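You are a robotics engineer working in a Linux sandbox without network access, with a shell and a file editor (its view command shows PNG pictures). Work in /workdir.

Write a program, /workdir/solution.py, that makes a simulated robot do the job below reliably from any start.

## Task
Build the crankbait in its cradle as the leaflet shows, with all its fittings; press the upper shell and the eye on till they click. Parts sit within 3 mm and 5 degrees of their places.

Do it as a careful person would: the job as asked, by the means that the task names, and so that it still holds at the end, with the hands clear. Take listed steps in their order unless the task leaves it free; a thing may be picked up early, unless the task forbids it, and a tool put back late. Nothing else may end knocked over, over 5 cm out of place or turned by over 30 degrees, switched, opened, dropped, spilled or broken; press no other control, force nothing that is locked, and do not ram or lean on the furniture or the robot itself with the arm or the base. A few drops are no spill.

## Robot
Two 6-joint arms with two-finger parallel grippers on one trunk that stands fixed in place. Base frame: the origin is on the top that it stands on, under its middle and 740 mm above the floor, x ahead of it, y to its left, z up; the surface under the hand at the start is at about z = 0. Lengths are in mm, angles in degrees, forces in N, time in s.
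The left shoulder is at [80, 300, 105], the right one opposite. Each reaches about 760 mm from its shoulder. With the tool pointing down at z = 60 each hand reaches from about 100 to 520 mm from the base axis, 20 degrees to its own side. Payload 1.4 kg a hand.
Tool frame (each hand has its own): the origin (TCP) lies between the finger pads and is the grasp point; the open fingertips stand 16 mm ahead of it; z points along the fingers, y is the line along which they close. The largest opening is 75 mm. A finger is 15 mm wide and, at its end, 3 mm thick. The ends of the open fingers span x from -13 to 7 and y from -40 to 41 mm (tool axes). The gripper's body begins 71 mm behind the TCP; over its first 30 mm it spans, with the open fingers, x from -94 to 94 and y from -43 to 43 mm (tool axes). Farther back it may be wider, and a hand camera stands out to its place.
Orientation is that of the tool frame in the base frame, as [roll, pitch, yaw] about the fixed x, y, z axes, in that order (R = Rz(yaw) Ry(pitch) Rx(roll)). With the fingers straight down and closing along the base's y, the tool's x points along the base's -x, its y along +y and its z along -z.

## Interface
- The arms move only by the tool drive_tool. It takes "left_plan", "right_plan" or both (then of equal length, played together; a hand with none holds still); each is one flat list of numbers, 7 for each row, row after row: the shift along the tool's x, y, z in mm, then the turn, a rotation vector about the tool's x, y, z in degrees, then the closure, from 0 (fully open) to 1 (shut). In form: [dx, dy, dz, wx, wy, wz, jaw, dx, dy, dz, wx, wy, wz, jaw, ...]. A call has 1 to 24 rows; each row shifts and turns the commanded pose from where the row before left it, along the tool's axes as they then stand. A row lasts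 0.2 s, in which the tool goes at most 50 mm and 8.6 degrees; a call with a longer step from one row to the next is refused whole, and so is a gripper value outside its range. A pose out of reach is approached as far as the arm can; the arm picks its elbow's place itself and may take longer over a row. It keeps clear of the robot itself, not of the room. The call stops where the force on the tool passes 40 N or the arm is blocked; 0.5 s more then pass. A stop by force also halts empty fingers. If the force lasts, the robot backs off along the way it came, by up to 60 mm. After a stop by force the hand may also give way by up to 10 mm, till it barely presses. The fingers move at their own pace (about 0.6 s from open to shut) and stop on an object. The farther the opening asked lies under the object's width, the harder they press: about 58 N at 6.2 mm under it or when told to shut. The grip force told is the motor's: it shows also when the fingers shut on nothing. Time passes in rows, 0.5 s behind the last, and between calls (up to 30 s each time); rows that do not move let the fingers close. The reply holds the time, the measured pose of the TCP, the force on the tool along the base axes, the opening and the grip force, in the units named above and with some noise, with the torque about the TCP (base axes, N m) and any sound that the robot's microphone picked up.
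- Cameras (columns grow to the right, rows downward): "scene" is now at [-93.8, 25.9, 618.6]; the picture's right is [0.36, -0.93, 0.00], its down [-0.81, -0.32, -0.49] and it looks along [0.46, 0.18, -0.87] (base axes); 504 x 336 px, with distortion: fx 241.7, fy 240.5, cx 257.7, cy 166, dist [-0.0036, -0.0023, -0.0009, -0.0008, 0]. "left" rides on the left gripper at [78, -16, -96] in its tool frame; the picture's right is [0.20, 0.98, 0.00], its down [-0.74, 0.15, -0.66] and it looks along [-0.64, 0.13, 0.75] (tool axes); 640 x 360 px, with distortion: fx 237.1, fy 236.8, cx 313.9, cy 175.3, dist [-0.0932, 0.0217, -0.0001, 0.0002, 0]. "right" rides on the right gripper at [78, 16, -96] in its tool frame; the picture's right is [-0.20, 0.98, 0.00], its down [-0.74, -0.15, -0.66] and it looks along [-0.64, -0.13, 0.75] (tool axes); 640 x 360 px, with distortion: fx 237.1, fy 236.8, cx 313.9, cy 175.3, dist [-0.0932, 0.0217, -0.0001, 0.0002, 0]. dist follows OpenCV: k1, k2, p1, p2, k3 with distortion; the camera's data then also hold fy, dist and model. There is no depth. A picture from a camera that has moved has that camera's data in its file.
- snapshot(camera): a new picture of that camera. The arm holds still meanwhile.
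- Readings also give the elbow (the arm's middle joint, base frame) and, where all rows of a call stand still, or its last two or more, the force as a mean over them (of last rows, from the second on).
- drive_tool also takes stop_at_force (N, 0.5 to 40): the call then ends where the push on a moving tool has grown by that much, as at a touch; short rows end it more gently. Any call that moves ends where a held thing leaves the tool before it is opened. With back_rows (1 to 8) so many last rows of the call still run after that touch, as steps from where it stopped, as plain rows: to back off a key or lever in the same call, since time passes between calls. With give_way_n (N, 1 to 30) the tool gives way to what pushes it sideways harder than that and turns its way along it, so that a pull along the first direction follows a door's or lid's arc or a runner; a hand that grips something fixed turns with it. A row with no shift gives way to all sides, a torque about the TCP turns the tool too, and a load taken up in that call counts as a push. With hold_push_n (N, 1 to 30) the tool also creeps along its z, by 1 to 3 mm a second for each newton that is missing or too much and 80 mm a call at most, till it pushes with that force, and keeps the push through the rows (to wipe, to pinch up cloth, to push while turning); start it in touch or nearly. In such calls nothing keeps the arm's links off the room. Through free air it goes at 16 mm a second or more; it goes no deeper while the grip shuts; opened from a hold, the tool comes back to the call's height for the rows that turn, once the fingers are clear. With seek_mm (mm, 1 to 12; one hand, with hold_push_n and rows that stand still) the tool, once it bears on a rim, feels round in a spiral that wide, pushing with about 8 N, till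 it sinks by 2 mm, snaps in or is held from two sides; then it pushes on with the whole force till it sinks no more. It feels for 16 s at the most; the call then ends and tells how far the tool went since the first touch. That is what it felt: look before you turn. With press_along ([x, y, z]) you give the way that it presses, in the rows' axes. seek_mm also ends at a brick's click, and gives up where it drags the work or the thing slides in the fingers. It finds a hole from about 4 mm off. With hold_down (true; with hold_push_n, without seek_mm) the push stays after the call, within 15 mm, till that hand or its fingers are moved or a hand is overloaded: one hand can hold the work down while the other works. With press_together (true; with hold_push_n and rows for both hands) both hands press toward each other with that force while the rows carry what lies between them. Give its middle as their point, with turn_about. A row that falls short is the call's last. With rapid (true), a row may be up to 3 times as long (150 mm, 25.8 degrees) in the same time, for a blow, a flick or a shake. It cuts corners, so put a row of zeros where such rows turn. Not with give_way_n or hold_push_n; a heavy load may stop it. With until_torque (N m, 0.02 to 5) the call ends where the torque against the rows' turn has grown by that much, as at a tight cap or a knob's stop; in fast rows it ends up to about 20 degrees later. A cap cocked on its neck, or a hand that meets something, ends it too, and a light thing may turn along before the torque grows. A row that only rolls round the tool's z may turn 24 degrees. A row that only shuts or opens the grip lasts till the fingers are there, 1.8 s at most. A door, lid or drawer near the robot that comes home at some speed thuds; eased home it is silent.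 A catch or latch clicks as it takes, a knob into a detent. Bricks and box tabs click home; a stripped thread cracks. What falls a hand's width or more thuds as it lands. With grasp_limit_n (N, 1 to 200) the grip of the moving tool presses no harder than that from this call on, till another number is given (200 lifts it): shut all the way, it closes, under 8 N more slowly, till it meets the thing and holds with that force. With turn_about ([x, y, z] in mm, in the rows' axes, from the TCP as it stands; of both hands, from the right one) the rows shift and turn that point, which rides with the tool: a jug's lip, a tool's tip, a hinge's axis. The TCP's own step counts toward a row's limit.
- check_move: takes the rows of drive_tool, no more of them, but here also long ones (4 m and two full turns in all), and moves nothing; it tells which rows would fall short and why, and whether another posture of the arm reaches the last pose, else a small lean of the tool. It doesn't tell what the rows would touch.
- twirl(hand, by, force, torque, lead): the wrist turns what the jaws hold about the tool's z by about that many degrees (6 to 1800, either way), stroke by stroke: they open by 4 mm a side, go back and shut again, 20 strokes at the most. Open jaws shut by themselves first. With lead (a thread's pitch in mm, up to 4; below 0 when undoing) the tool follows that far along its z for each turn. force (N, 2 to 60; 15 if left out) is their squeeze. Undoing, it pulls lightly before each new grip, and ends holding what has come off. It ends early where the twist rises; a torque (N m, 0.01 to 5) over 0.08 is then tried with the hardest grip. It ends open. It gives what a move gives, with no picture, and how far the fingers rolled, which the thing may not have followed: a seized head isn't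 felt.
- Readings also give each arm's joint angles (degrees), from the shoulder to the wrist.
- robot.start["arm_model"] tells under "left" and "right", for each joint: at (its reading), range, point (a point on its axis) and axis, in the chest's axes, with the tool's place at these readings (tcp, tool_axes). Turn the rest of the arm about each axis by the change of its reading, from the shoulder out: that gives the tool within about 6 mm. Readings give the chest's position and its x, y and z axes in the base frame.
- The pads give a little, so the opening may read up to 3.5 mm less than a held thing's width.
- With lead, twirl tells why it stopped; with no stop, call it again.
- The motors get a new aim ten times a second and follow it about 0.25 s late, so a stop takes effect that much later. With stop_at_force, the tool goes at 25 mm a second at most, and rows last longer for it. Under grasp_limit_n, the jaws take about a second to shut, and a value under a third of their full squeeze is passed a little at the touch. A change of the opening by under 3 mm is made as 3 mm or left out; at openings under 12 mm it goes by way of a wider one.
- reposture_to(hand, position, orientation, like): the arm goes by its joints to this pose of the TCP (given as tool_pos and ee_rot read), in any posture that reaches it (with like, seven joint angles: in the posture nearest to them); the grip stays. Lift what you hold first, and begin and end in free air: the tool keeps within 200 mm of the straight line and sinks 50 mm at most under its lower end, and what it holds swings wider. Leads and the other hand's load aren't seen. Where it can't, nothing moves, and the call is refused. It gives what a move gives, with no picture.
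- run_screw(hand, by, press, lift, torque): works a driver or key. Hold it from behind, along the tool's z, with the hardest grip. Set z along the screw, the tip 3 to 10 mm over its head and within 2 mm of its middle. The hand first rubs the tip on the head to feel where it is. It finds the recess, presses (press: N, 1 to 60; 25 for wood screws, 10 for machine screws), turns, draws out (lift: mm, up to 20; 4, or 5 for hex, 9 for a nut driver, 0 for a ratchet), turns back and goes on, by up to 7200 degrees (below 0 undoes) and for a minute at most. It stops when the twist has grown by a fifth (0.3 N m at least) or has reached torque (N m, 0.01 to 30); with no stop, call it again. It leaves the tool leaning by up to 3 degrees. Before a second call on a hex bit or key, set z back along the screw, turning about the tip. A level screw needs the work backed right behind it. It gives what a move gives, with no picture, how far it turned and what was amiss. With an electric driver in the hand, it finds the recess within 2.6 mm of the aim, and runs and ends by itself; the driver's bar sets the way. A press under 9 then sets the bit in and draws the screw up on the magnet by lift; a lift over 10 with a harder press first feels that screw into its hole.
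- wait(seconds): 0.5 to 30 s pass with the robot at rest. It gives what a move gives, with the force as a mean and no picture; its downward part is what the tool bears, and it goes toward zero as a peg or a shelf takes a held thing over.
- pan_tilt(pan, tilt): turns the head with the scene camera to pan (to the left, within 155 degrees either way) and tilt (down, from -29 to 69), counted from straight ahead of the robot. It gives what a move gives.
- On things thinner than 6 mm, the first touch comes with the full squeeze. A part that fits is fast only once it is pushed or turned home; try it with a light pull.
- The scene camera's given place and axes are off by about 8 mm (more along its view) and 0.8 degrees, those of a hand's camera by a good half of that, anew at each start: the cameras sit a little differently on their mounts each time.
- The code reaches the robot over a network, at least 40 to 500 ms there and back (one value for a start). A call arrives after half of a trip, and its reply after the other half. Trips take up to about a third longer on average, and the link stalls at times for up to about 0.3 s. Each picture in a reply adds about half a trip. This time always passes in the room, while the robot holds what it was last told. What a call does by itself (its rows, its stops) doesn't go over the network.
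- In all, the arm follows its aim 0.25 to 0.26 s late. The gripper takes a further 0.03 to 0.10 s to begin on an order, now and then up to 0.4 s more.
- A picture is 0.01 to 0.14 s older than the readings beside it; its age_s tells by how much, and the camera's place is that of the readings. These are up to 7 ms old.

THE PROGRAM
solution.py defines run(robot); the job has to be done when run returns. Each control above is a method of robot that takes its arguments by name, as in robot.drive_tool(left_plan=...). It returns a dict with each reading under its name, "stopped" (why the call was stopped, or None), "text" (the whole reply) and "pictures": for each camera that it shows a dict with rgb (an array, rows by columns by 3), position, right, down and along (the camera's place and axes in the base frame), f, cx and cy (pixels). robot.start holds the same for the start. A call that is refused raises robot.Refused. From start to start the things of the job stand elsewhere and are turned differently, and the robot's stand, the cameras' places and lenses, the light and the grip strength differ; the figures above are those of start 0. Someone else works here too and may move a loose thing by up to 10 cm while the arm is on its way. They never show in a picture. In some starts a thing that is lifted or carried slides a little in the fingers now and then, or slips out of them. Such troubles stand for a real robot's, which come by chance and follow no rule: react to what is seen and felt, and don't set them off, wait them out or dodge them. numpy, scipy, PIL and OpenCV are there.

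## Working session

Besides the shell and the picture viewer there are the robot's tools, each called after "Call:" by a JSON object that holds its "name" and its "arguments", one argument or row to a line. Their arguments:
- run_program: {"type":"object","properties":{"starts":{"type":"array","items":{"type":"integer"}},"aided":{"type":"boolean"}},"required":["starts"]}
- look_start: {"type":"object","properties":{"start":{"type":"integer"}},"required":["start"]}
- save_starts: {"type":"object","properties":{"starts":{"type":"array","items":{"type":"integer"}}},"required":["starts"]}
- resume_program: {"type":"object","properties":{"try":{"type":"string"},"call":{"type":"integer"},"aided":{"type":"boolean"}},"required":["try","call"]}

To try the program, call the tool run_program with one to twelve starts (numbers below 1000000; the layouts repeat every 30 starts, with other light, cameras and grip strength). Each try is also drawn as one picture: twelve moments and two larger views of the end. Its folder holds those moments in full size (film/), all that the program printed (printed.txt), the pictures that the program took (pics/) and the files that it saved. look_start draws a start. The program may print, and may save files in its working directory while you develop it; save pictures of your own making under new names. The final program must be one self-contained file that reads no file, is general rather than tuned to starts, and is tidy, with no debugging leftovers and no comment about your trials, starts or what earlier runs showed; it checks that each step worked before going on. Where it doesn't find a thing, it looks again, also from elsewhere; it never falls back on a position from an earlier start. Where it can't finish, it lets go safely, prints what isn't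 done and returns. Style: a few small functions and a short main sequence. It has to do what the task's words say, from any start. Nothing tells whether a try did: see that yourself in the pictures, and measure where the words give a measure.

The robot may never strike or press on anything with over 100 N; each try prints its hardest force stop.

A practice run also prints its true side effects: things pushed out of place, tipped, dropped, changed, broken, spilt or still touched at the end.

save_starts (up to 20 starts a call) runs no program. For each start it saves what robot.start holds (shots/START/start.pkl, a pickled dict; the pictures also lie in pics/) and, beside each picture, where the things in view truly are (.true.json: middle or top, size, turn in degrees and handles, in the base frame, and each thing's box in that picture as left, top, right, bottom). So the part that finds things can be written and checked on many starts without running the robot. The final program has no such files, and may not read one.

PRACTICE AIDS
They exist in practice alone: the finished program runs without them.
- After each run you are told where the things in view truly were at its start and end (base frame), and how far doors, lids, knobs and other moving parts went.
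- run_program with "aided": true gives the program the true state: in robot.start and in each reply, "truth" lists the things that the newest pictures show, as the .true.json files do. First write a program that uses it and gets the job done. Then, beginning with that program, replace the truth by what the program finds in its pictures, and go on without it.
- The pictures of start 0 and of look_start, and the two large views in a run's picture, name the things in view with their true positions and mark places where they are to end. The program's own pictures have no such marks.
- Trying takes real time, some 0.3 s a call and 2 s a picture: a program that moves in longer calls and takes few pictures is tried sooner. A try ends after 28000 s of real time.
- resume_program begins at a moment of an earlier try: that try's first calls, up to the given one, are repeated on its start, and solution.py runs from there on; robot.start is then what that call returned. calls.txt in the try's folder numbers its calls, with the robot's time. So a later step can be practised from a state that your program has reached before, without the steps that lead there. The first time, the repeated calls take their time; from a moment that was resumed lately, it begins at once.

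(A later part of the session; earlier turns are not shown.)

```bash
cd /workdir && cat src/a_geo.py src/b_shape.py src/c_models.py
```

```text
"""Builds the crankbait in its cradle, in the order of the leaflet.

Every thing is found by fitting its drawn shape to the edges in a hand camera's
picture. The arms are steered by those fits, since their own readings are off by
more than the half millimetre of play that the fittings have.
Lengths are in mm, angles in degrees; poses are 4 x 4 matrices.
"""
import itertools

import cv2
import numpy as np
from scipy.linalg import block_diag
from scipy.ndimage import gaussian_filter1d
from scipy.spatial import ConvexHull
from scipy.spatial.transform import Rotation

norm = np.linalg.norm
UP = np.array([0., 0., 1.])


class Trouble(Exception):
    """A step did not work."""


# ---------------------------------------------------------------- poses

def step(v):
    """The pose made of a shift v[:3] and a rotation vector v[3:]."""
    T = np.eye(4)
    T[:3, :3] = cv2.Rodrigues(np.radians(np.array(v[3:], float)))[0]
    T[:3, 3] = v[:3]
    return T


def unstep(T):
    return np.r_[T[:3, 3], Rotation.from_matrix(T[:3, :3]).as_rotvec(degrees=True)]


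def at(x=0., y=0., z=0., yaw=0.):
    return step([x, y, z, 0, 0, yaw])


def turn(x=0., y=0., z=0.):
    return step([0, 0, 0, x, y, z])


def frame(axes, origin):
    u, _, vt = np.linalg.svd(np.array(axes, float).T)
    T = at(*origin)
    T[:3, :3] = u @ vt
    return T


def inv(T):
    R = np.eye(4)
    R[:3, :3] = T[:3, :3].T
    R[:3, 3] = -T[:3, 3] @ T[:3, :3]
    return R


def moved(T, points):
    return np.asarray(points, float) @ T[:3, :3].T + T[:3, 3]


def unit(v):
    return v / (norm(v, axis=-1, keepdims=True) + 1e-12)


def yaw_of(T):
    return np.degrees(np.arctan2(T[1, 0], T[0, 0]))


def tilt_of(T):
    return np.degrees(np.arccos(np.clip(T[2, 2], -1, 1)))


def wrap(angle):
    return (angle + 180) % 360 - 180


# ---------------------------------------------------------------- shapes

def level(outline, z):
    return np.c_[np.array(outline, float), np.full(len(outline), z)]


def closed(outline, z):
    return level([*outline, outline[0]], z)


def prism(outline, low, high):
    return np.vstack([level(outline, low), level(outline, high)])


def box(x0, x1, y0, y1):
    return [(x0, y0), (x1, y0), (x1, y1), (x0, y1)]


def circle(x, y, radius, n=16):
    a = np.arange(n) * 2 * np.pi / n
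    return np.c_[x + radius * np.cos(a), y + radius * np.sin(a)]


def lathe(*rings):
    return np.vstack([level(circle(0, 0, radius, 24), z) for radius, z in rings])


def along(starts, ends, gap):
    """Points about a gap apart on the given segments, with their directions."""
    count = np.maximum(1, np.round(norm(ends - starts, axis=1) / gap)).astype(int)
    k = np.repeat(np.arange(len(count)), count)
    part = (np.arange(len(k)) - (np.cumsum(count) - count)[k] + .5) / count[k]
    return starts[k] + part[:, None] * (ends - starts)[k], unit(ends - starts)[k]


class Shape:
    """Convex solids, and lines drawn on them.

    A tint is the change of colour across an edge, from the inside outward or
    from the left of a line to its right; all zero if it may be any. Supports
    are further solids whose own edges are not looked for.
    """

    def __init__(self, colour, solids, tint=None, lines=(), gap=1., supports=()):
        self.solids, self.supports = [np.array(s, float) for s in solids], list(supports)
        self.faces = [np.unique(ConvexHull(s).equations.round(6), axis=0) for s in self.solids]
        self.colour, self.tint, self.gap = colour, tint, gap
        inner = np.vstack([s.mean(0) + k * (s - s.mean(0)) for s in self.supports[:1] or self.solids for k in (.75, .45)])
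        self.inner = inner[::len(inner) // 50 + 1]
        self.marks = []
        for line, line_tint in lines:
            points, ways = along(line[:-1], line[1:], gap)
            self.marks.append((points, ways, np.tile(line_tint, (len(points), 1))))

    def hides(self, eye, points, margin=0., short=.6):
        """Which of the points have this shape between them and the eye."""
        rays = points - eye
        end = 1 - short / norm(rays, axis=1)
        hidden = np.zeros(len(points), bool)
        for faces in self.faces:
            rate = rays @ faces[:, :3].T + 1e-9
            meet = (margin - faces[:, 3] - faces[:, :3] @ eye) / rate
            enter = np.where(rate < 0, meet, 0).max(1)
            hidden |= enter < np.minimum(np.where(rate > 0, meet, np.inf).min(1), end)
        return hidden

    def edges(self, eye):
        """Points, directions and tints of the edges that show from the eye."""
        found = [(p[k], w[k], t[k]) for p, w, t in self.marks for k in [~self.hides(eye, p)]]
        for solid in self.solids if self.tint is not None else ():
            ahead = unit(solid.mean(0) - eye)
            side = unit(np.cross(ahead, [.31, .53, .79]))
            flat = (solid - eye) @ np.c_[side, np.cross(side, ahead)] / ((solid - eye) @ ahead)[:, None]
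            rim = solid[cv2.convexHull(flat.astype(np.float32), returnPoints=False).ravel()]
            points, ways = along(rim, np.roll(rim, -1, 0), self.gap)
            outside = points + .3 * unit(np.cross(points - eye, ways))
            k = ~self.hides(eye, outside, short=-1000)
            found.append((points[k], ways[k], np.tile(self.tint, (k.sum(), 1))))
        return [np.vstack(column) for column in zip(*found)]



# ---------------------------------------------------------------- the things

ANY, LIGHTER = (0, 0, 0), (1, 1, 1)
# A colour is a range of log(red / green) and of log(blue / green), both counted from the mat's.
MAT, WOOD = [(-.08, .075), (-.09, .06)], [(.3, .56), (-.36, -.02)]
GREY, CREAM, GREEN = [(.13, .28), (.1, .25)], [(.15, .3), (-.05, .09)], [(-.6, .5), (-1.6, -.38)]
BRASS, YELLOW = [(.1, .8), (-2, -.45)], [(.2, .65), (-2.5, -.5)]
ORANGE, RED = [(.72, 1.4), (-1.4, -.28)], [(.75, 2), (-.22, .3)]
FLANK = np.array([(-80, 3), (-77, 8), (-70, 14.5), (-58, 21), (-42, 25.5), (-25, 27), (-5, 26.5),
                  (17, 23.6), (38, 19.6), (58, 15.2), (80, 10)])
OUTLINE = np.vstack([FLANK * (1, -1), FLANK[::-1]])
POCKETS = [(-30, 2, 7.6), (-7, 2, 7.6), (15, 4, 6.1), (36, 3, 6.1)]
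RECESSES = [(-19, -16.9), (24, -12.4)]
SLIT = at(-52.4, -9.3, 0, 225)
SOCKET = (-60.5, 4)
SLAB = prism(box(-90, 90, -100, 100), 0, 12)


def half_width(x):
    return np.interp(x, *FLANK.T)


def belly(x0, x1):
    return [(x, -half_width(x)) for x in (x0, *(x for x in FLANK[:, 0] if x0 < x < x1), x1)]


def lower_shell():
    """Origin in the middle of the flat face; x toward the tail, the belly at -y."""
    rim = [(-80, 3), *belly(-80, -63.5)], [*belly(-60.5, -21.5)]
    for (x, y), end in zip(RECESSES, (21.5, 80)):
        rim[1].extend((x + u, y + v) for u, v in [(-2.5, -3.5), (-8.5, -3.5), (-8.5, 3.5),
                                                  (8.5, 3.5), (8.5, -3.5), (2.5, -3.5)])
        rim[1].extend(belly(x + 2.5, end))
    tail = [(80, 3.5), (71.5, 3.5), (71.5, 7), (64.5, 7)]
    rim[1].extend([*np.array(tail) * (1, -1), *tail[::-1], *FLANK[::-1]])
    slit = moved(SLIT, level([(11, -1.75), (0, -1.75), (0, 1.75), (11, 1.75)], 0))
    lines = [level(r, 0) for r in rim] + [slit] + [closed(circle(*p)[::-1], 0) for p in POCKETS]
    pegs = [prism(circle(x, y, 2.5, 8), 0, 5) for x, y in [(-48, 11), (54, 0)]]
    return Shape(CREAM, [prism(OUTLINE, -14, 0), *pegs], lines=[(line, (-.6, -.6, -1)) for line in lines], gap=1.5)


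def upper_shell():
    """Origin in the middle of the flat face, which lies downward."""
    body = np.vstack([prism(OUTLINE, 0, 7.6), level(OUTLINE * (.996, .972), 11.5), level(OUTLINE * (.96, .885), 14)])
    lines = [(closed(circle(*SOCKET, 6.5, 24), 14), (-.5, 1, -.5))]
    for x in -28 + 18.1 * np.arange(6):
        y = .8 * half_width(x)
        lines += [(level([(x + 3, -6), (x + 1.9, 0), (x + 1.9 + .098 * y, y)], 14), (.3, 1, 0)),
                  (level([(x - 1 - .156 * y, y), (x - 1, 0), (x + 1.1, -6)], 14), (.3, 1, 0))]
    return Shape(GREEN, [body], ANY, lines, gap=2)


def cradle():
    """Origin on the table under the shell's middle."""
    pins = [prism(circle(x, y, 4, 12), 10, 18) for x, y in
            [(-84.5, 0), (-40, 30.5), (-40, -30.5), (48, 22.2), (48, -22.2)]]
    lines = [(closed(box(-112, 135.5, -49, 49), 10), (-1, 0, -.6)), (closed(OUTLINE, 10), ANY)]
    return Shape(GREY, [*pins, prism(box(80.7, 111, -5, 5), 10, 21)], LIGHTER, lines, 2.5,
                 [prism(box(-113, 137, -50, 50), 0, 10)])


def board():
    """The board of the fittings; origin on the table under its middle."""
    rings = [prism(circle(x, 70, radius, 24), 12.3, 16.4) for x, radius in [(-68, 12), (-22, 12), (24, 10.5), (68, 10.5)]]
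    rails = prism(box(-67, -37, 0, 12), 12, 18)
    return Shape(WOOD, rings, (1, .5, 0), [(closed(box(-89.5, 89.5, -99.5, 99.5), 11.7), (-1, 0, 0))], 2.5, [SLAB, rails])


def hanger():
    """Origin under the middle of the T head; the ring lies toward -y."""
    turns = np.radians(np.linspace(-19, -341, 18))
    ring = np.c_[6.1 * np.sin(turns), 6.1 * np.cos(turns) - 17.5]
    rim = [*ring, (2, -3), (8, -3), (8, 3), (-8, 3), (-8, -3), (-2, -3)]
    solids = [prism(p, 0, 2.5) for p in (box(-8, 8, -3, 3), box(-2, 2, -13, 0), ring)]
    lines = closed(rim, 2.5), closed(circle(0, -17.5, 3.5)[::-1], 2.5)
    return Shape(GREY, solids, lines=[(line, (-.3, -.5, -1)) for line in lines], gap=.7)


def fin():
    """Origin under the front of the T head; the blade lies toward +x."""
    blades = [[(17, -side), (17, 8 * side), (45, 22 * side), (59, 22 * side), (49, 0)] for side in (1, -1)]
    return Shape(RED, [prism(p, 0, 3) for p in (box(0, 6, -6.5, 6.5), box(1, 18, -3, 3), *blades)], (-.28, 1, 0))


def lip():
    """Stands on edge; origin in the middle of the tab's end, the blade toward +x."""
    half = np.array([(15.3, 10.8), (21, 14), (40, 14), (46, 9.8), (48, 0)])
    plates = box(0, 17, -10.8, 10.8), [*half, *half * (1, -1)]
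    return Shape(ORANGE, [prism(p, -1.4, 1.4)[:, [0, 2, 1]] for p in plates], (-.42, 1, .5))


def eye():
    body = lathe((4.7, 0), (5.9, 2), (6, 4.5), (5.7, 7), (4.3, 8))
    return Shape(YELLOW, [body], (-.2, -.5, 1), [(closed(circle(0, 0, 3.3), 8), (1, 1, 0))], gap=.7)


def slug(radius, colour, tint):
    """A weight or rattle; origin in the middle of its foot."""
    return Shape(colour, [lathe((radius - 1, 0), (radius, 1), (radius, 19), (radius - 1, 20))], tint, gap=.8)


def fingers(opening):
    """The two fingers, in the tool frame."""
    cuts = [(16, 7, -4.5, 0, 0, 2.8), (-9, 6.4, -27, .8, 1.2, 7.7), (-30, 6.5, -47, 1.6, 2.4, 16.2)]
    solids = []
    for side in (1, -1):
        rings = [[(x, side * (opening / 2 + y), z) for x, y in [(near, a), (near, thick), (far, b), (far, b + 2)]]
                 for z, near, far, a, b, thick in cuts]
        solids += [rings[0] + rings[1], rings[1] + rings[2]]
    return Shape(None, solids, ANY, gap=1.5)


def palm(opening):
    """What of the hand lies behind the fingers and may stand in a picture."""
    return Shape(None, [[(x, side * (opening / 2 + y), z) for z, far, thick in [(-29, -47, 17), (-46, -70, 30), (-75, -70, 30)]
                   for x in (9, far) for y in (0, thick)] for side in (1, -1)] + [prism(box(-94, 9, -50, 50), -100, -44)])


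LOWER, UPPER, CRADLE, BOARD = lower_shell(), upper_shell(), cradle(), board()
HANGER, FIN, LIP, EYE = hanger(), fin(), lip(), eye()
WEIGHT, RATTLE = slug(7, GREY, (-.3, 1, -.6)), slug(5.5, BRASS, (-.25, 0, 1))
```

```bash
cd /workdir && cat src/d_fit.py
```

```text
# ---------------------------------------------------------------- fitting shapes to pictures

class Picture:
    """A picture, where its camera stood, and what stands in the way in it."""

    def __init__(self, data, camera=None):
        self.rgb = data['rgb'].astype(np.float32)
        self.light = (self.rgb / 255) ** 2.2
        self.focal = np.array([data['f'], data.get('fy', data['f'])])
        self.centre = np.array([data['cx'], data['cy']])
        self.lens = np.array(data.get('dist', np.zeros(5)), float)
        self.size = np.array(self.rgb.shape[1::-1])
        told = frame([data['right'], data['down'], data['along']], data['position'])
        self.camera = told if camera is None else camera
        self.screens = []
        logs = np.log(cv2.GaussianBlur(self.rgb, (0, 0), .7) + 8)
        self.hue = logs[..., ::2] - logs[..., 1:2]
        self.hue -= np.median(self.hue[self.coloured([(-.5, -.1), (-.4, .1)]) & (self.rgb[..., 1] > 40)], axis=0)

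    def coloured(self, colour, uv=None):
        hue = self.hue if uv is None else sample(self.hue, uv)
        return ((hue > np.array(colour)[:, 0]) & (hue < np.array(colour)[:, 1])).all(-1)

    def likeness(self, shape, T, shifts=np.zeros((1, 2))):
        """The share of a shape that has its colour, at each shift."""
        points = moved(T, shape.inner)
        uv = self.pixels(points[self.shows(points, but=shape)])
        if shape.colour is None or len(uv) < 5:
            return np.ones(len(shifts))
        return self.coloured(shape.colour, uv[:, None] + shifts).mean(0)

    @property
    def eye(self):
        return self.camera[:3, 3]

    def pixels(self, points):
        p = moved(inv(self.camera), points)
        depth = np.maximum(p[..., 2], 1e-3)
        x, y = np.clip(p[..., 0] / depth, -3, 3), np.clip(p[..., 1] / depth, -3, 3)
        k1, k2, p1, p2, _ = self.lens
        r = x * x + y * y
        grow = 1 + k1 * r + k2 * r * r
        return np.stack([x * grow + 2 * p1 * x * y + p2 * (r + 2 * x * x),
                         y * grow + 2 * p2 * x * y + p1 * (r + 2 * y * y)], -1) * self.focal + self.centre

    def rays(self, pixels):
        K = np.diag([*self.focal, 1.])
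        K[:2, 2] = self.centre
        flat = cv2.undistortPointsIter(np.array(pixels, float).reshape(-1, 1, 2), K, self.lens,
                                       None, None, (3, 30, 1e-6))[:, 0]
        return unit(np.c_[flat, np.ones(len(flat))] @ self.camera[:3, :3].T)

    def on_level(self, pixels, z):
        rays = self.rays(pixels)
        return self.eye + rays * (z - self.eye[2]) / np.minimum(rays[:, 2:], -1e-3)

    def shows(self, points, but=None, border=4):
        """Which points are in the frame and behind none of the screens."""
        uv = self.pixels(points)
        seen = ((uv > border) & (uv < self.size - 1 - border)).all(1)
        for shape, T, margin in self.screens:
            if shape is not but:
                seen &= ~shape.hides(moved(inv(T), self.eye), moved(inv(T), points), margin)
        return seen

    def edges(self, shape, T):
        """A shape's visible edges: their points on it, pixels, normals and tints."""
        points, ways, tints = shape.edges(moved(inv(T), self.eye))
        k = self.shows(moved(T, points), but=shape)
        uv = self.pixels(moved(T, points[k]))
        way = unit(self.pixels(moved(T, points[k] + .1 * ways[k])) - uv)
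        return points[k], uv, np.c_[-way[:, 1], way[:, 0]], tints[k]


def sample(image, uv, how=cv2.INTER_LINEAR):
    uv = uv.astype(np.float32)
    return cv2.remap(image, uv[..., 0], uv[..., 1], how, borderMode=cv2.BORDER_REPLICATE)


def contrast(slope, tints):
    """The strength of colour slopes (edge, place, colour) of the kind that the tints ask."""
    wanted = np.einsum('ijk,ik->ij', slope, unit(tints))
    return np.where(tints.any(1)[:, None], wanted, norm(slope, axis=2))


def find_edges(picture, uv, normals, tints, reach):
    """How far along each normal the edge truly lies, and how much to trust that."""
    s = np.arange(-reach - 3, reach + 3.01, .25)
    line = uv[:, None] + s[:, None] * normals[:, None]
    aside = normals[:, None, ::-1] * [.6, -.6]
    light = sum(sample(picture.light, line + k * aside, cv2.INTER_CUBIC) for k in (-1, 0, 1)) / 3
    shade = np.maximum(light, 1e-6) ** (1 / 2.2) * 255
    strength = contrast(4 * gaussian_filter1d(shade, 2, axis=1, order=1), tints)
    peak = (strength >= np.roll(strength, 1, 1)) & (strength >= np.roll(strength, -1, 1)) & (abs(s) <= reach)
    rank = np.sqrt(np.maximum(strength, 0)) * np.exp(-.7 * (s / reach) ** 2) * peak
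    k, rows = rank.argmax(1), np.arange(len(uv))
    slope = gaussian_filter1d(light, 2, axis=1, order=1)
    inside = shade[rows, np.maximum(k - 8, 0)] + 10
    kind = np.where(tints.any(1)[:, None], tints / inside ** 1.2, slope[rows, k])
    slope = np.maximum(np.einsum('ijk,ik->ij', slope, kind), 0) + 1e-15
    offset = s[k]
    for _ in range(4):
        weight = slope * np.exp(-.5 * (s - offset[:, None]) ** 2)
        offset = weight @ s / weight.sum(1)
    trust = np.clip((strength[rows, k] - 2.5) / 8, 0, 1) * peak[rows, k] * (abs(offset - s[k]) < 1)
    glare = ((shade.min(2) > 250) & (abs(s - offset[:, None]) < 2)).any(1)
    return offset, trust * np.where(glare, .3, 1)


class Fit:
    """A pose, the share of the edges that bear it out, and how well it is known."""

    def __init__(self, T, score=0., count=0, cov=None):
        self.T, self.score, self.count, self.cov = T, score, count, cov


def spread(*sigmas):
    return np.diag(np.square(np.array(sigmas, float)))


def upright(T, *sigmas):
    """A spread along the base's axes, told in the axes of a pose."""
    R = block_diag(T[:3, :3], T[:3, :3])
    return R.T @ spread(*sigmas) @ R


def fit(views, T, cov, reaches=(4, 3, 2, 1.5), prior=None):
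    """Moves a pose till its shape's edges lie on those in the views (picture, shape).

    A seventh unknown takes up that all edges may seem a little too far out.
    """
    prior = T if prior is None else prior
    firmness = np.linalg.inv(block_diag(cov, .15 ** 2))
    for reach in reaches:
        J, miss, trust = [np.zeros((0, 7))], [[]], [[]]
        for picture, shape in views:
            points, uv, normals, tints = picture.edges(shape, T)
            if len(points):
                offset, weight = find_edges(picture, uv, normals, tints, reach)
                J.append(np.stack([((picture.pixels(moved(T @ step(d), points)) - uv) * normals).sum(1) / .01
                                   for d in .01 * np.eye(6)] + [np.ones(len(uv))], 1))
                miss.append(offset)
                trust.append(weight)
        J, miss, trust = np.vstack(J), np.concatenate(miss), np.concatenate(trust)
        off, change = np.r_[unstep(inv(prior) @ T), 0], np.zeros(7)
        for width in np.geomspace(reach, max(.3, reach / 5), 5):
            weight = trust / (1 + ((miss - J @ change) / width) ** 2) ** 2 / .4 ** 2
            H = J.T @ (weight[:, None] * J) + firmness
            change = np.linalg.solve(H, J.T @ (weight * miss) - firmness @ off)
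        T = T @ step(change[:6])
    agree = np.minimum(1, 2 * trust) * np.exp(-((miss - J @ change) / .8) ** 4)
    colour = min(1, 6 * views[0][0].likeness(views[0][1], T)[0])
    return Fit(T, colour * agree.sum() / max(len(agree), 15), len(agree), np.linalg.inv(H)[:6, :6])


def slide(picture, shape, T, reach):
    """The best shift of a shape across the picture, up to a reach in pixels: (score, pose)."""
    points, uv, normals, tints = picture.edges(shape, T)
    if len(points) < 10:
        return 0., T
    k = np.linspace(0, len(points) - 1, min(len(points), 120)).astype(int)
    uv, normals, tints = uv[k], normals[k], tints[k]
    stride = 1 if reach < 16 else 2
    s = np.arange(-reach, reach + 1, stride)
    shifts = np.stack(np.meshgrid(s, s), -1).reshape(-1, 2)
    soft = cv2.GaussianBlur(picture.rgb, (0, 0), .5 + .6 * stride)
    spots = uv[:, None] + shifts
    slope = (sample(soft, spots + normals[:, None]) - sample(soft, spots - normals[:, None])) / 2
    score = np.tanh(contrast(slope, tints) / 7).mean(0) - .05 * (shifts ** 2).sum(1) / reach ** 2
    score += .4 * np.minimum(picture.likeness(shape, T, shifts), .5)
    a, b = picture.rays([uv.mean(0), uv.mean(0) + shifts[score.argmax()]])
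    return score.max(), at(*picture.eye) @ turn(*np.degrees(np.cross(a, b))) @ at(*-picture.eye) @ T


def locate(picture, shape, guesses, cov, reach=12, keep=3):
    """The best fit of a shape near any of the guessed poses."""
    slid = sorted(((*slide(picture, shape, T, reach), T) for T in guesses), key=lambda s: -s[0])
    fits = [fit([(picture, shape)], T, cov, (6, 4, 3, 2, 1.5), guess) for _, T, guess in slid[:keep]]
    return max(fits, key=lambda f: f.score)
```

```bash
cd /workdir && cat src/e_arm.py
```

```text
# ---------------------------------------------------------------- the arms

DOWN = turn(y=180)
JOINTS = [0, 1, 3, 4, 5, 6]
SLACK = np.array([.25, .7, .6, .5, .5, .5])
WIGGLE = np.outer([*np.linspace(2.1, .9, 10) * (-1) ** np.arange(10), 0], [.3, .7, -.55, .5, .55, .5])


def hand(x, y, z, yaw=0., lean=0.):
    """A tool pose with the fingers down, leaning toward the heading yaw."""
    return at(x, y, z, yaw) @ turn(y=-lean) @ DOWN


class Errors:
    """A Kalman filter for the gap between the arms' readings and the truth.

    For each arm it holds the joints' zeros and sag, the base's and the tool's
    offset, and a drift that holds only near the last posture. For each landmark
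    it holds x, y and yaw.
    """
    ARM = np.array([1, 1.5, 1.5, 2.5, 2, 1.5, 0, 1, 1.5, 3, 3, 0, 3, 3, 3, .5, .7, .05,
                    1, 1, 2, .5, .5, .5, .7, .7, .7, .2, .2, .2])

    def __init__(self):
        self.x, self.cov = np.zeros(0), np.zeros((0, 0))

    def add(self, values, sigmas):
        self.x, self.cov = np.r_[self.x, values], block_diag(self.cov, spread(*sigmas))
        return np.arange(len(self.x) - len(values), len(self.x))

    def fade(self, slots, kept, sigmas):
        scale = np.ones(len(self.x))
        scale[slots] = kept
        self.x, self.cov = self.x * scale, self.cov * np.outer(scale, scale)
        self.cov[slots, slots] += (1 - kept ** 2) * sigmas ** 2

    def learn(self, miss, noise):
        """Takes in that miss() should be zero, unless that is too unlikely."""
        def miss_at(x):
            self.x = x
            return miss()

        old = x = self.x
        for _ in range(2):
            now = miss_at(x)
            J = np.array([miss_at(x + d) - now for d in .01 * np.eye(len(x))]).T / .01
            surprise, firmness = now + J @ (old - x), np.linalg.inv(J @ self.cov @ J.T + noise)
            gain = self.cov @ J.T @ firmness
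            x = old - gain @ surprise
        likely = surprise @ firmness @ surprise < 80
        self.x, self.cov = (x, self.cov - gain @ J @ self.cov) if likely else (old, self.cov)
        return likely


class Mark:
    """The place of a landmark, kept in the filter."""

    def __init__(self, errors, T):
        self.errors, self.slots = errors, errors.add([*T[:2, 3], yaw_of(T)], [20, 20, 8])

    @property
    def T(self):
        x, y, yaw = self.errors.x[self.slots]
        return at(x, y, 0, yaw)


class Linkage:
    """An arm's joints. Angles and poses may come in stacks."""

    def __init__(self, model, chest):
        self.rest, self.range, axes, points = (np.array(model[k], float)[JOINTS] for k in ('at', 'range', 'axis', 'point'))
        self.axes, self.points = unit(axes), points + chest
        self.tool = frame(model['tool_axes'], np.add(model['tcp'], chest))
        self.twists = np.zeros((6, 4, 4))
        self.twists[:, :3, :3] = np.cross(np.eye(3), self.axes[:, None])
        self.twists[:, :3, 3] = np.cross(self.points, self.axes)
        base, shoulder, elbow, hinge, swivel, roll = self.points
        wrist = roll + self.axes[5] * ((swivel - roll) @ self.axes[5])
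        self.wrist = inv(self.tool) @ [*wrist, 1]
        self.shoulder = (shoulder - base)[2] + 1j * norm((shoulder - base)[:2])
        self.senses = np.sign(self.axes[range(6), [2, 1, 1, 1, 0, 2]])
        self.lengths = norm(elbow - shoulder), norm(hinge - elbow), norm(wrist - hinge)

    def chain(self, q):
        """The tool's pose, and each joint's axis and place."""
        a = np.radians(q - self.rest)[..., None, None]
        links = np.eye(4) + np.sin(a) * self.twists + (1 - np.cos(a)) * (self.twists @ self.twists)
        for j in range(1, 6):
            links[..., j, :, :] = links[..., j - 1, :, :] @ links[..., j, :, :]
        axes, points = ((links[..., :3, :3] @ v[..., None])[..., 0] for v in (self.axes, self.points))
        return links[..., 5, :, :] @ self.tool, axes, points + links[..., :3, 3]

    def pose(self, q, errors=None):
        """The tool's pose as it reads or, given the arm's errors, as it truly is."""
        T, axes, points = self.chain(q)
        if errors is None:
            return T
        lever = np.cross(axes, (T @ [-30, 0, -110, 1])[..., None, :3] - points)[..., 2] / 300
        bent = self.chain(q + errors[:6] + errors[6:12] * lever)[0]
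        return step(errors[12:18]) @ bent @ step(errors[18:24] + errors[24:])

    def bends(self, T):
        """The angles between the links for a pose, by the plain geometry of the arm."""
        wrist = (T @ self.wrist)[..., :3] - self.points[0]
        heading = np.arctan2(wrist[..., 1], wrist[..., 0])
        x, y, z = ((T[..., 0, k] + 1j * T[..., 1, k]) * np.exp(-1j * heading) for k in range(3))
        pitch = np.arctan2(-z.real, -T[..., 2, 2])
        upper, fore, drop = self.lengths
        reach = wrist[..., 2] + 1j * norm(wrist[..., :2], axis=-1) - self.shoulder + drop * np.exp(1j * pitch)
        elbow = np.arccos(np.clip((abs(reach) ** 2 - upper ** 2 - fore ** 2) / (2 * upper * fore), -1, 1))
        lift = np.angle(reach / (upper + fore * np.exp(1j * elbow)))
        swivel, roll = np.arctan2(z.imag, np.hypot(z.real, T[..., 2, 2])), np.arctan2(-x.imag, y.imag)
        return self.senses * np.degrees(np.stack([heading, lift, elbow, pitch - lift - elbow, swivel, roll], -1))

    def solve(self, T, errors=None, rounds=5):
        """The angles for a pose, and how many degrees they keep from their limits."""
        zero, aim = self.rest - self.bends(self.tool), T
        for _ in range(rounds):
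            aim = aim @ np.linalg.solve(self.pose(zero + self.bends(aim), errors), T)
        q = zero + self.bends(aim)
        return q, np.minimum(np.minimum(q - self.range[:, 0], self.range[:, 1] - q).min(-1), (q[..., 2] - 25) / 2)


class Arm:
    """One arm, steered in its joints: q is where they read, aim where they are told to go."""

    def __init__(self, robot, side, errors):
        self.robot, self.side, self.errors = robot, side, errors
        self.links = Linkage(robot.start['arm_model'][side], robot.start['chest position'])
        self.slots = errors.add(0 * Errors.ARM, Errors.ARM)
        self.read(robot.start)
        self.aim, self.seen_at, self.trim, self.jaw, self.load = self.q, self.q, np.zeros(6), 0., None
        self.mount = inv(self.links.pose(self.q)) @ Picture(robot.start['pictures'][side]).camera
        self.told_mount, self.parked, self.clicks = self.mount, False, 0

    def read(self, reply):
        T = at(*reply[self.side + '_tool_pos'])
        T[:3, :3] = Rotation.from_euler('xyz', reply[self.side + '_ee_rot'], degrees=True).as_matrix()
        self.q = self.links.solve(T)[0]
        self.opening, self.push = reply[self.side + '_opening'], reply[self.side + '_contact_force'][2]

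    def pose(self, q):
        return self.links.pose(q, self.errors.x[self.slots])

    @property
    def T(self):
        return self.pose(self.q)

    def solve(self, T, rounds=4):
        return self.links.solve(T, self.errors.x[self.slots], rounds)

    def rows(self, path):
        """Rows that take the aim through these angles; steps that are too long are halved."""
        path = np.vstack([self.aim, *path])
        while True:
            poses = self.links.pose(path)
            rows = np.array([[*unstep(inv(a) @ b), self.jaw] for a, b in zip(poses, poses[1:])])
            long = np.nonzero((norm(rows[:, :3], axis=1) > 45) | (norm(rows[:, 3:6], axis=1) > 8.3))[0]
            if not len(long):
                return rows
            path = np.insert(path, long + 1, (path[long] + path[long + 1]) / 2, axis=0)

    def play(self, path, **options):
        """Runs the joints through these angles; false if the arm was stopped."""
        path = np.clip(np.array(path) - self.trim, *(self.links.range + (.3, -.3)).T)
        rows, self.parked = self.rows(path), False
        for k in range(0, len(rows), 24):
            reply = self.robot.drive_tool(**{self.side + '_plan': rows[k:k + 24].ravel().tolist()}, **options)
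            self.read(reply)
            self.clicks += 'click' in reply['text']
            if reply['stopped'] or 'out of reach' in reply['text']:
                self.aim = self.q
                return False
        self.aim = path[-1]
        return True

    def line(self, T, pace=12):
        """Angles along the straight way to a pose."""
        start = self.T
        way = unstep(inv(start) @ T)
        count = int(max(norm(way[:3]) / pace, norm(way[3:]) / 5)) + 1
        path, room = self.solve(np.array([start @ step(way * (k + 1) / count) for k in range(count)]))
        if room[-1] < -1.5:
            raise Trouble(f'the {self.side} arm does not reach there')
        return path

    def lead(self, path):
        """A path with each joint led by as much as its friction holds it back."""
        return path + SLACK * np.clip((path - np.vstack([self.q, path[:-1]])) * len(path) / .1, -1, 1)

    def move(self, T, pace=12):
        path = self.line(T, pace)
        return self.play([*self.lead(path), self.lead(path)[-1], path[-1]])

    def settle(self, T, free=True):
        """Goes to a pose exactly: a dying wiggle of all joints gets past their friction."""
        for _ in range(3):
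            path = self.line(T)
            self.play([*self.lead(path), *(path[-1] + WIGGLE * self.links.senses)])
            miss = np.clip(self.q - path[-1], -1.5, 1.5) * free
            self.trim = self.trim + miss * np.where(abs(miss) > .45, .8, .3)
            if abs(miss).max() < .55:
                break

    def set_jaws(self, opening, force=200):
        self.jaw = float(np.clip(1 - opening / 75, 0, 1))
        self.play([self.aim + self.trim], grasp_limit_n=force)

    def snapshot(self):
        picture = Picture(self.robot.snapshot(camera=self.side)['pictures'][self.side])
        picture.q = self.q = self.links.solve(picture.camera @ inv(self.told_mount))[0]
        self.errors.fade(self.slots[24:], .8 * np.exp(-norm(self.q - self.seen_at) / 25), Errors.ARM[24:])
        self.seen_at = self.q
        return picture
```

```bash
cd /workdir && cat src/f_parts.py src/g_bench.py src/h_plan.py src/j_skills.py
```

```text
# ---------------------------------------------------------------- the parts and the ways to hold them

PAD = np.array([(7, -30), (7, 16), (-4.5, 16), (-47, -30)])


class Grip:
    """A tool pose in a part's frame, and the part's width between the pads."""

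    def __init__(self, T, width, cost=0.):
        self.T, self.width, self.cost = T, width, cost


def pinch(x, y, z, low, yaw, lean):
    """The tool pose with the pads on a point and the fingertips no lower than low."""
    corners = moved(hand(0, 0, 0, 0, lean), np.insert(PAD, 1, 0, axis=1))
    lowest = corners[:, 2].argmin()
    height = corners[:, 2] - corners[lowest, 2]
    near = np.interp(z - low, height[lowest::-1], corners[lowest::-1, 0])
    far = np.interp(z - low, height[lowest:], corners[lowest:, 0])
    return at(x, y, low, yaw) @ hand(-min((near + far) / 2, near + 8), 0, -corners[lowest, 2], 0, lean)


def pinches(width, yaws, *holds):
    """Grips at every lean for each hold (x, y, z, low, cost)."""
    return [Grip(pinch(*hold, yaw, lean), width, cost) for *hold, cost in holds for yaw in yaws
            for lean in range(-30, 41, 10)]


def shell_grips(z, *depths):
    return [grip for x in (-15, -30, 0, -45, 18)
            for grip in pinches(2 * half_width(x) + 1, (0, 180), *[(x, 0, z, low, cost + abs(x + 15) / 10)
                                                                   for low, cost in depths])]


def slug_grips(width):
    return [Grip(hand(0, 0, z, 0, lean) @ at(-1.25, 0, -13.5), width, cost)
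            for z, cost in [(15, 0), (17.5, 1)] for lean in range(-65, 66, 5)]


class Thing:
    """Something on the table. Its pose T, once known, may ride on an arm, a mark or another thing."""

    def __init__(self, name, shape):
        self.name, self.shape, self.anchor, self.offset, self.seen = name, shape, None, None, False

    @property
    def T(self):
        return self.offset if self.anchor is None else self.anchor.T @ self.offset

    def put(self, T, anchor=None):
        self.anchor, self.offset = anchor, T if anchor is None else inv(anchor.T) @ T


class Part(Thing):
    """A thing that goes to a seat on its host; it starts to engage at a depth over that seat."""

    def __init__(self, name, shape, host, seat, depth, grips, on_board=None):
        super().__init__(name, shape)
        self.host, self.seat, self.depth, self.grips, self.on_board = host, seat, depth, grips, on_board
        self.foot = min(solid[:, 2].min() for solid in shape.solids)
        self.slug, self.shell, self.placed = shape in (WEIGHT, RATTLE), shape in (LOWER, UPPER), False
        self.round, self.rise = self.slug or shape is EYE, 3 if self.slug else 2 if shape is EYE else 0

    @property
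    def goal(self):
        return self.host.T @ self.seat

    def twins(self, T):
        """The poses that look the same as this one."""
        turns = [turn(z=yaw) for yaw in range(0, 360, 15)] if self.round else [at()]
        flips = [at(), at(z=20) @ turn(x=180)] if self.slug else [at()]
        return np.array([T @ flip @ spin for flip in flips for spin in turns])


def leaflet(cradle):
    """The parts in the order in which they go in."""
    lower = Part('lower shell', LOWER, cradle, at(z=24), 8, shell_grips(-3, (-8.5, 0), (-5, 3)))
    upper = Part('upper shell', UPPER, lower, at(), 10, shell_grips(6, (1.8, 0), (4.5, 3)))
    slugs = [Part(f'{name} {k % 2 + 1}', shape, lower, at(x, y, -10), 10, slug_grips(2 * radius - 1.2))
             for k, ((x, y, radius), (name, shape)) in
             enumerate(zip(POCKETS, 2 * [('weight', WEIGHT)] + 2 * [('rattle', RATTLE)]))]
    by_ring = pinches(12.2, (90, -90), (0, -18.5, 1.5, -2.5, 0), (0, -20, 1.5, -2.5, 1), (0, -18.5, 1.5, -.8, 1))
    hangers = [Part(f'hanger {k + 1}', HANGER, lower, at(x, y, -3), 3, by_ring, at(-66 + 50 * k, -52, 22.3))
               for k, (x, y) in enumerate(RECESSES)]
    by_blade = pinches(44, (0, 180), (52, 0, 1.5, -2.5, 0), (52, 0, 1.5, -.8, 1))
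    return [lower, *slugs, *hangers,
            Part('lip', LIP, lower, SLIT @ at(.5), 11, pinches(2.8, (0, 180), (29, 0, 4, -4, 0)), at(-75, 6, 26)),
            Part('fin', FIN, lower, at(65, 0, -3), 3, by_blade, at(21, -60, 22)),
            upper,
            Part('eye', EYE, upper, at(*SOCKET, 10), 4, pinches(12, [0], (0, 0, 5.5, 2.8, 0)), at(45, 10, 18))]


# ---------------------------------------------------------------- what is known of the table

CORNER, CELLS = np.array([-150, -750]), np.array([900, 1600])


def cells(points):
    k = np.clip((points[..., :2] - CORNER + .5).astype(int), 0, CELLS - 1)
    return k[..., 0], k[..., 1]


def grown(image, radius):
    return cv2.dilate(image, cv2.getStructuringElement(cv2.MORPH_ELLIPSE, (2 * radius + 1,) * 2))


def heap(heights, solid):
    """Raises a height map to the top of a convex solid."""
    faces = np.unique(ConvexHull(solid).equations.round(5), axis=0)
    (x0, y0, _), (x1, y1, _) = np.floor(solid.min(0)), np.ceil(solid.max(0))
    grid = np.mgrid[x0:x1 + 1, y0:y1 + 1].reshape(2, -1).T
    meet = (.5 - grid @ faces[:, :2].T - faces[:, 3]) / (faces[:, 2] + 1e-7)
    top, bottom = meet[:, faces[:, 2] >= 0].min(1), meet[:, faces[:, 2] < 0].max(1)
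    k = cells(grid[top > bottom])
    heights[k] = np.maximum(heights[k], top[top > bottom] - .5)


class Bench:
    """The arms, and the things on the table as far as they are known."""

    def __init__(self, robot):
        self.robot, self.errors = robot, Errors()
        self.arms = [Arm(robot, side, self.errors) for side in ('left', 'right')]
        self.cradle, self.board = Thing('cradle', CRADLE), Thing('board', BOARD)
        self.parts = leaflet(self.cradle)
        self.things = [self.cradle, self.board, *self.parts]
        self.clutter = np.zeros(CELLS, np.float32)

    def known(self):
        return [thing for thing in self.things if thing.offset is not None]

    def ground(self, but=None):
        """Two height maps: what a hand must not touch, and what it had better keep off."""
        heights = np.full(CELLS, -1, np.float32)
        for thing in self.known():
            if thing is not but and thing.anchor not in self.arms:
                for solid in thing.shape.solids + thing.shape.supports:
                    heap(heights, moved(thing.T, solid))
        return grown(heights, 1), np.maximum(grown(heights, 5) + 3, self.clutter)

    def mark(self, thing, T):
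        """Makes a level thing a landmark."""
        thing.anchor, thing.offset = Mark(self.errors, T), at(z=T[2, 3])

    def stage(self, picture, arm):
        """Tells a picture where its camera truly stood, and what may hide things in it."""
        picture.camera = arm.T @ arm.mount
        picture.screens = [(shape(a.opening), a.T, margin) for a in self.arms if not a.parked or a is arm
                           for shape, margin in [(fingers, 1), (palm, 3)]]
        picture.screens += [(thing.shape, thing.T, -1 if thing.shape in (LOWER, UPPER) else .5) for thing in self.known()]

    def sight(self, arm, picture, thing):
        """Learns from how a landmark shows; false if it does not show."""
        self.errors.cov[thing.anchor.slots, thing.anchor.slots] += (.05, .05, .02) if thing in self.parts else .005
        if norm(thing.T[:3, 3] - picture.eye) > 520 or len(picture.edges(thing.shape, thing.T)[0]) < 70:
            return False
        loose = spread(10, 10, 10, 4, 4, 4)
        found = locate(picture, thing.shape, [thing.T], loose, 6)
        if found.score < .6:
            found = locate(picture, thing.shape, [thing.T @ turn(z=yaw) for yaw in range(-8, 9, 2)], loose, 36)
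        if found.score < .55 or found.count < 60:
            return False
        shown = inv(found.T) @ picture.camera
        return self.errors.learn(lambda: unstep(shown @ inv(arm.T @ arm.mount) @ thing.T),
                                 3 * found.cov + spread(.1, .1, .1, .1, .1, .05))

    def look(self, arm):
        """Takes a picture with a hand's camera and sets the arm's errors by the landmarks in it."""
        picture = arm.snapshot()
        for thing in self.things:
            if isinstance(thing.anchor, Mark):
                self.stage(picture, arm)
                thing.seen = self.sight(arm, picture, thing)
        self.stage(picture, arm)
        return picture


# ---------------------------------------------------------------- planning

GAP, HOVER = 6, 36
PARKED = np.array([0, -70, 115, 86, 90, 0])


def hand_cloud():
    """Points on the hand with its fingers shut, and the way that each goes as they open."""
    finger = [(x, y, z) for z in (16, 13, 10, 6, 2, -3, -9, -16, -23, -30, -38)
              for x in np.linspace(7, np.interp(z, [-46, -30, -9, 16], [-70, -47, -27, -4.5]), 5)
              for y in np.linspace(0, GAP + np.interp(z, [-46, -30, -9, 16], [30, 16.2, 7.7, 2.8]), 3)]
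    body = [*itertools.product(np.linspace(-90, 7, 9), np.linspace(-52, 52, 9), [-46]),
            *itertools.product((62, 78, 94), (-32, 0, 32), (-80, -112)),
            *np.vstack([level(circle(-44, 0, 42, 8), z) for z in (-100, -150, -200)])]
    return (np.vstack([finger, np.multiply(finger, (1, -1, 1)), body]),
            np.repeat([(0, .5, 0), (0, -.5, 0), (0, 0, 0)], [len(finger), len(finger), len(body)], axis=0))


HAND, SPREAD = hand_cloud()


def sunk(maps, tools, clouds):
    """How deep the points that ride on each tool pose lie under each height map."""
    points = clouds @ tools[:, :3, :3].swapaxes(1, 2) + tools[:, None, :3, 3]
    k = cells(points)
    return [(heights[k] - points[..., 2]).max(1) for heights in maps]


def effort(arm, tools, widths, ground, hover=HOVER):
    """How awkward each tool pose is; infinite where it cannot be had."""
    shape, widths = tools.shape[:-2], np.broadcast_to(widths, tools.shape[:-2]).ravel()
    tools = tools.reshape(-1, 4, 4)
    cost = np.full(len(tools), np.inf)
    likely = np.nonzero((arm.links.solve(tools, rounds=0)[1] > -8) & (tools[:, 2, 2] < -.5))[0]
    for k in np.array_split(likely, len(likely) // 1000 + 1):
        room = np.minimum(arm.solve(tools[k], 2)[1] - 2.5, arm.solve(at(z=hover) @ tools[k], 2)[1])
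        hard, soft = sunk(ground, tools[k], HAND + widths[k, None, None] * SPREAD)
        steep = np.maximum(-tools[k, 2, :3] @ unit(np.array([-78, 0, 112])), .2)
        cost[k] = np.where((room > 0) & (hard < .1), np.minimum(1 / steep ** 2 - 1, 7) + 4 * (1 + tools[k, 2, 2])
                           + np.maximum(8 - room, 0) / 3 + np.maximum(soft, 0) / 4, np.inf)
    return cost.reshape(shape)


def free_stops(part, ground):
    """Poses for a part on the bare mat (spot, yaw), and how tight a place each is."""
    room = cv2.distanceTransform((ground[1] < 3).astype(np.uint8), cv2.DIST_L2, 5)
    spots = np.mgrid[130:460:30, -330:460:30].reshape(2, -1).T
    spots = spots[np.argsort(norm(spots - (200, 0), axis=1))]
    stops = np.array([at(*spot, -part.foot) for spot in spots])[:, None] @ [turn(z=yaw) for yaw in range(0, 360, 15)]
    corners = np.vstack(part.shape.solids)
    body = np.vstack([corners, (corners + corners.mean(0)) / 2])
    room = room[cells(body @ stops[..., :3, :3].swapaxes(-1, -2) + stops[..., None, :3, 3])].min(-1)
    good = np.nonzero(room.max(1) > 12)[0][:36]
    return stops[good], np.where(room > 8, np.maximum(30 - room, 0) / 4, np.inf)[good]


def route(bench, part):
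    """A part's next move, to its seat or to a stop on the mat: arm, grip, pose to take, pose to leave, is it the seat."""
    ground, holder = bench.ground(part), part.anchor if part.anchor in bench.arms else None
    grips = part.grips + ([Grip(inv(part.offset), holder.opening)] if holder else [])
    G, widths, extra = (np.array([getattr(grip, key) for grip in grips]) for key in ('T', 'width', 'cost'))

    def table(poses, wanted):
        cost = np.full(poses.shape[:-2] + wanted.shape, np.inf)
        for a, (arm, k) in enumerate(zip(bench.arms, wanted)):
            cost[..., a, k] = effort(arm, poses[..., None, :, :] @ G[k], widths[k], ground) + extra[k] / 2
        return cost

    every = np.ones((2, len(grips)), bool)
    starts, ends = part.twins(part.T), part.twins(at(z=part.rise) @ part.goal)
    take, give = table(starts, every & (not holder)), table(ends, every)
    if holder:
        take[0, bench.arms.index(holder), -1] = 0
    total = take.min(0) + give
    seats, bother = len(ends), 20 if part.shape is LIP else 7 if part.slug else 12
    if total.min() > bother + 2:
        stops, tight = free_stops(part, ground)
        onward = (table(stops, np.isfinite(give.min(0))) + give.min(0)).min((2, 3))
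        onward = onward.min(1, keepdims=True) if part.round else onward
        onward = np.minimum(onward, 40 + norm(stops[..., :3, 3] - part.goal[:3, 3], axis=-1) / 20) + tight
        for tilt in (0, -8, 8, -16, 16) if part.slug and abs(part.T[2, 2]) < .8 or part.slug and holder else (0,):
            leave = at(z=abs(tilt) / 9) @ stops @ turn(y=tilt)
            cost = take.min(0) + table(at(z=2) @ leave, np.isfinite(take.min(0))) + onward[..., None, None]
            total = np.concatenate([total, cost.reshape(-1, *every.shape) + bother + (tilt / 10) ** 2])
            ends = np.concatenate([ends, leave.reshape(-1, 4, 4)])
    if not np.isfinite(total.min()):
        raise Trouble(f'no hand can move the {part.name}')
    end, a, g = np.unravel_index(total.argmin(), total.shape)
    return bench.arms[a], grips[g], starts[take[:, a, g].argmin()], ends[end], end < seats


def swing(bench, arm, goal):
    """Takes an arm to joint angles, over what stands on the table."""
    cloud = HAND + arm.opening * SPREAD
    if arm.load:
        cloud = np.vstack([cloud, *(moved(arm.load.offset, solid) for solid in arm.load.shape.solids)])
    start, ground = arm.aim + arm.trim, bench.ground()[1:]
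    s = np.linspace(0, 1, 41)[:, None]
    bump, options = np.minimum(1, 6 * np.minimum(s, 1 - s)), []
    for lift in (0, 3, 6, 10, 15, 22, 30, 40):
        path = start + (goal - start) * (np.clip(1.25 * s - .125, 0, 1) if lift else s) - bump * [0, lift, 0, 0, 0, 0]
        path[:, 1] = np.maximum(path[:, 1], -80)
        poses = arm.pose(path)
        away = np.minimum(*(norm(poses[:, :2, 3] - end[:2, 3], axis=1) for end in poses[[0, -1]]))
        depth = sunk(ground, poses, cloud)[0] + np.minimum(8 + away / 2, 30)
        options.append((np.maximum(depth, 0).sum() + lift, lift, path, poses))
    _, _, path, poses = min(options, key=lambda option: option[:2])
    hops = np.array([unstep(inv(a) @ b) for a, b in zip(poses, poses[1:])])
    rows = np.r_[0, np.cumsum(np.maximum(norm(hops[:, :3], axis=1) / 38, norm(hops[:, 3:], axis=1) / 7.5) + 1e-6)]
    marks = np.linspace(0, rows[-1], int(rows[-1]) + 2)[1:]
    if not arm.play(np.array([np.interp(marks, rows, angles) for angles in path.T]).T):
        raise Trouble(f'the {arm.side} arm was stopped on its way')


def park(bench, arm):
    if not arm.parked:
        swing(bench, arm, PARKED)
        arm.parked = True


def travel(bench, arm, T):
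    """Takes a hand to a pose in free air, with the other one out of the way."""
    park(bench, bench.arms[arm is bench.arms[0]])
    swing(bench, arm, arm.solve(T)[0])


def view(bench, point, distance, arms=None, shun=None):
    """Looks at a point from a distance, if told so from another side than that of an earlier eye."""
    ground, options = bench.ground(), []
    turned = np.array([hand(0, 0, 0, yaw, lean) for yaw in range(0, 360, 15) for lean in range(-30, 41, 5)])
    for arm in arms or bench.arms:
        cameras, tools = turned @ arm.mount, turned.copy()
        rays = cameras[:, :3, :3] @ unit(np.array([0, -.35, 1]))
        tools[:, :3, 3] = point - distance * rays - cameras[:, :3, 3]
        cost = effort(arm, tools, 75, [heights + 25 for heights in ground], 0) + 3 * arm.parked
        cost += abs(arm.links.solve(tools, rounds=0)[0] - arm.q).max(1) / 100
        if shun is not None:
            cost += 12 * np.maximum(0, 1 - norm(rays - unit(point - shun), axis=1) / .6)
        options.append((cost.min(), arm, tools[cost.argmin()]))
    cost, arm, T = min(options, key=lambda option: option[0])
    if not np.isfinite(cost):
        raise Trouble('no hand camera can look there')
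    travel(bench, arm, T)
    return bench.look(arm)


# ---------------------------------------------------------------- handling the parts

def refit(picture, part, sigmas, reach=10):
    """Fits a part anew in a picture; false if it is not about where it was thought to be."""
    found = locate(picture, part.shape, [part.T], upright(part.T, *sigmas), reach)
    part.score = found.score
    if found.score > .45:
        part.put(found.T, part.anchor)
    return found.score > .45


def resting(part):
    return (10, 10, 10, 8, 8, 8) if part.shell else (6, 6, .5, .7, .7, 8)


def pick(bench, part):
    arm, grip, pose, _, _ = route(bench, part)
    part.put(pose, part.anchor)
    arm.set_jaws(grip.width + 2 * GAP)
    travel(bench, arm, at(z=HOVER) @ part.T @ grip.T)
    if not refit(bench.look(arm), part, resting(part), 24):
        raise Trouble(f'the {part.name} is not where it was')
    arm.settle(at(z=18) @ part.T @ grip.T)
    refit(bench.look(arm), part, resting(part))
    arm.move(part.T @ grip.T, 5)
    arm.set_jaws(0, 30)
    if abs(arm.opening - grip.width + 1) > 4 or arm.opening < .5:
        raise Trouble(f'the fingers missed the {part.name}')
    picture = bench.look(arm)
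    off = unstep(inv(arm.T) @ part.T @ grip.T) * [1, 0, 1, 0, 1, 0]
    part.put(arm.T @ step(off) @ inv(grip.T), arm)
    arm.load = part
    refit(picture, part, (2, 2, .5, 3, 3, 3), 6)
    arm.move(at(z=HOVER) @ arm.T, 8)


def track(bench, arm):
    refit(bench.look(arm), arm.load, (.7, .7, 1, 4, 4, 4), 5)


def place(bench, part):
    arm, _, _, end, seat = route(bench, part)
    host = part.host if seat else bench.cradle
    aim = inv(host.T) @ at(z=-part.rise * seat) @ end
    depth = part.depth if seat else 3

    def over(z):
        return at(z=z) @ host.T @ aim @ inv(part.offset)

    travel(bench, arm, over(HOVER))
    track(bench, arm)
    for _ in range(2):
        arm.settle(over(depth + 4))
        track(bench, arm)
        if norm((over(0) - arm.T)[:2, 3]) < .7:
            break
    arm.move(over(depth - 1), 2)
    track(bench, arm)
    arm.settle(over(part.rise * seat - 2), False)
    track(bench, arm)
    arm.set_jaws(arm.opening + 2 * GAP)
    part.put(host.T @ aim, host)
    arm.load = None
    arm.move(at(z=HOVER) @ arm.T, 8)
    refit(bench.look(arm), part, (3, 3, 1, 2, 2, 4))
    part.placed = seat
    if seat and part.shell:
        bench.mark(part, part.T @ at(z=part.goal[2, 3] - part.T[2, 3]))


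def calibrate(bench, arm):
    """Finds where a camera truly sits on its hand, from how the fingers show."""
    views, T = [], inv(arm.mount)
    for opening in (75, 50, 25):
        arm.set_jaws(opening)
        picture = arm.snapshot()
        picture.camera = at()
        views.append((picture, fingers(arm.opening)))
    cov = spread(4, 4, 4, .4, .4, .4)
    start = max((locate(*view, [T], cov, 14) for view in views), key=lambda f: f.score)
    found = fit(views, start.T, cov, prior=T)
    print('fingers', arm.side, round(found.score, 2), unstep(inv(T) @ found.T))
    arm.mount = inv(found.T)
```

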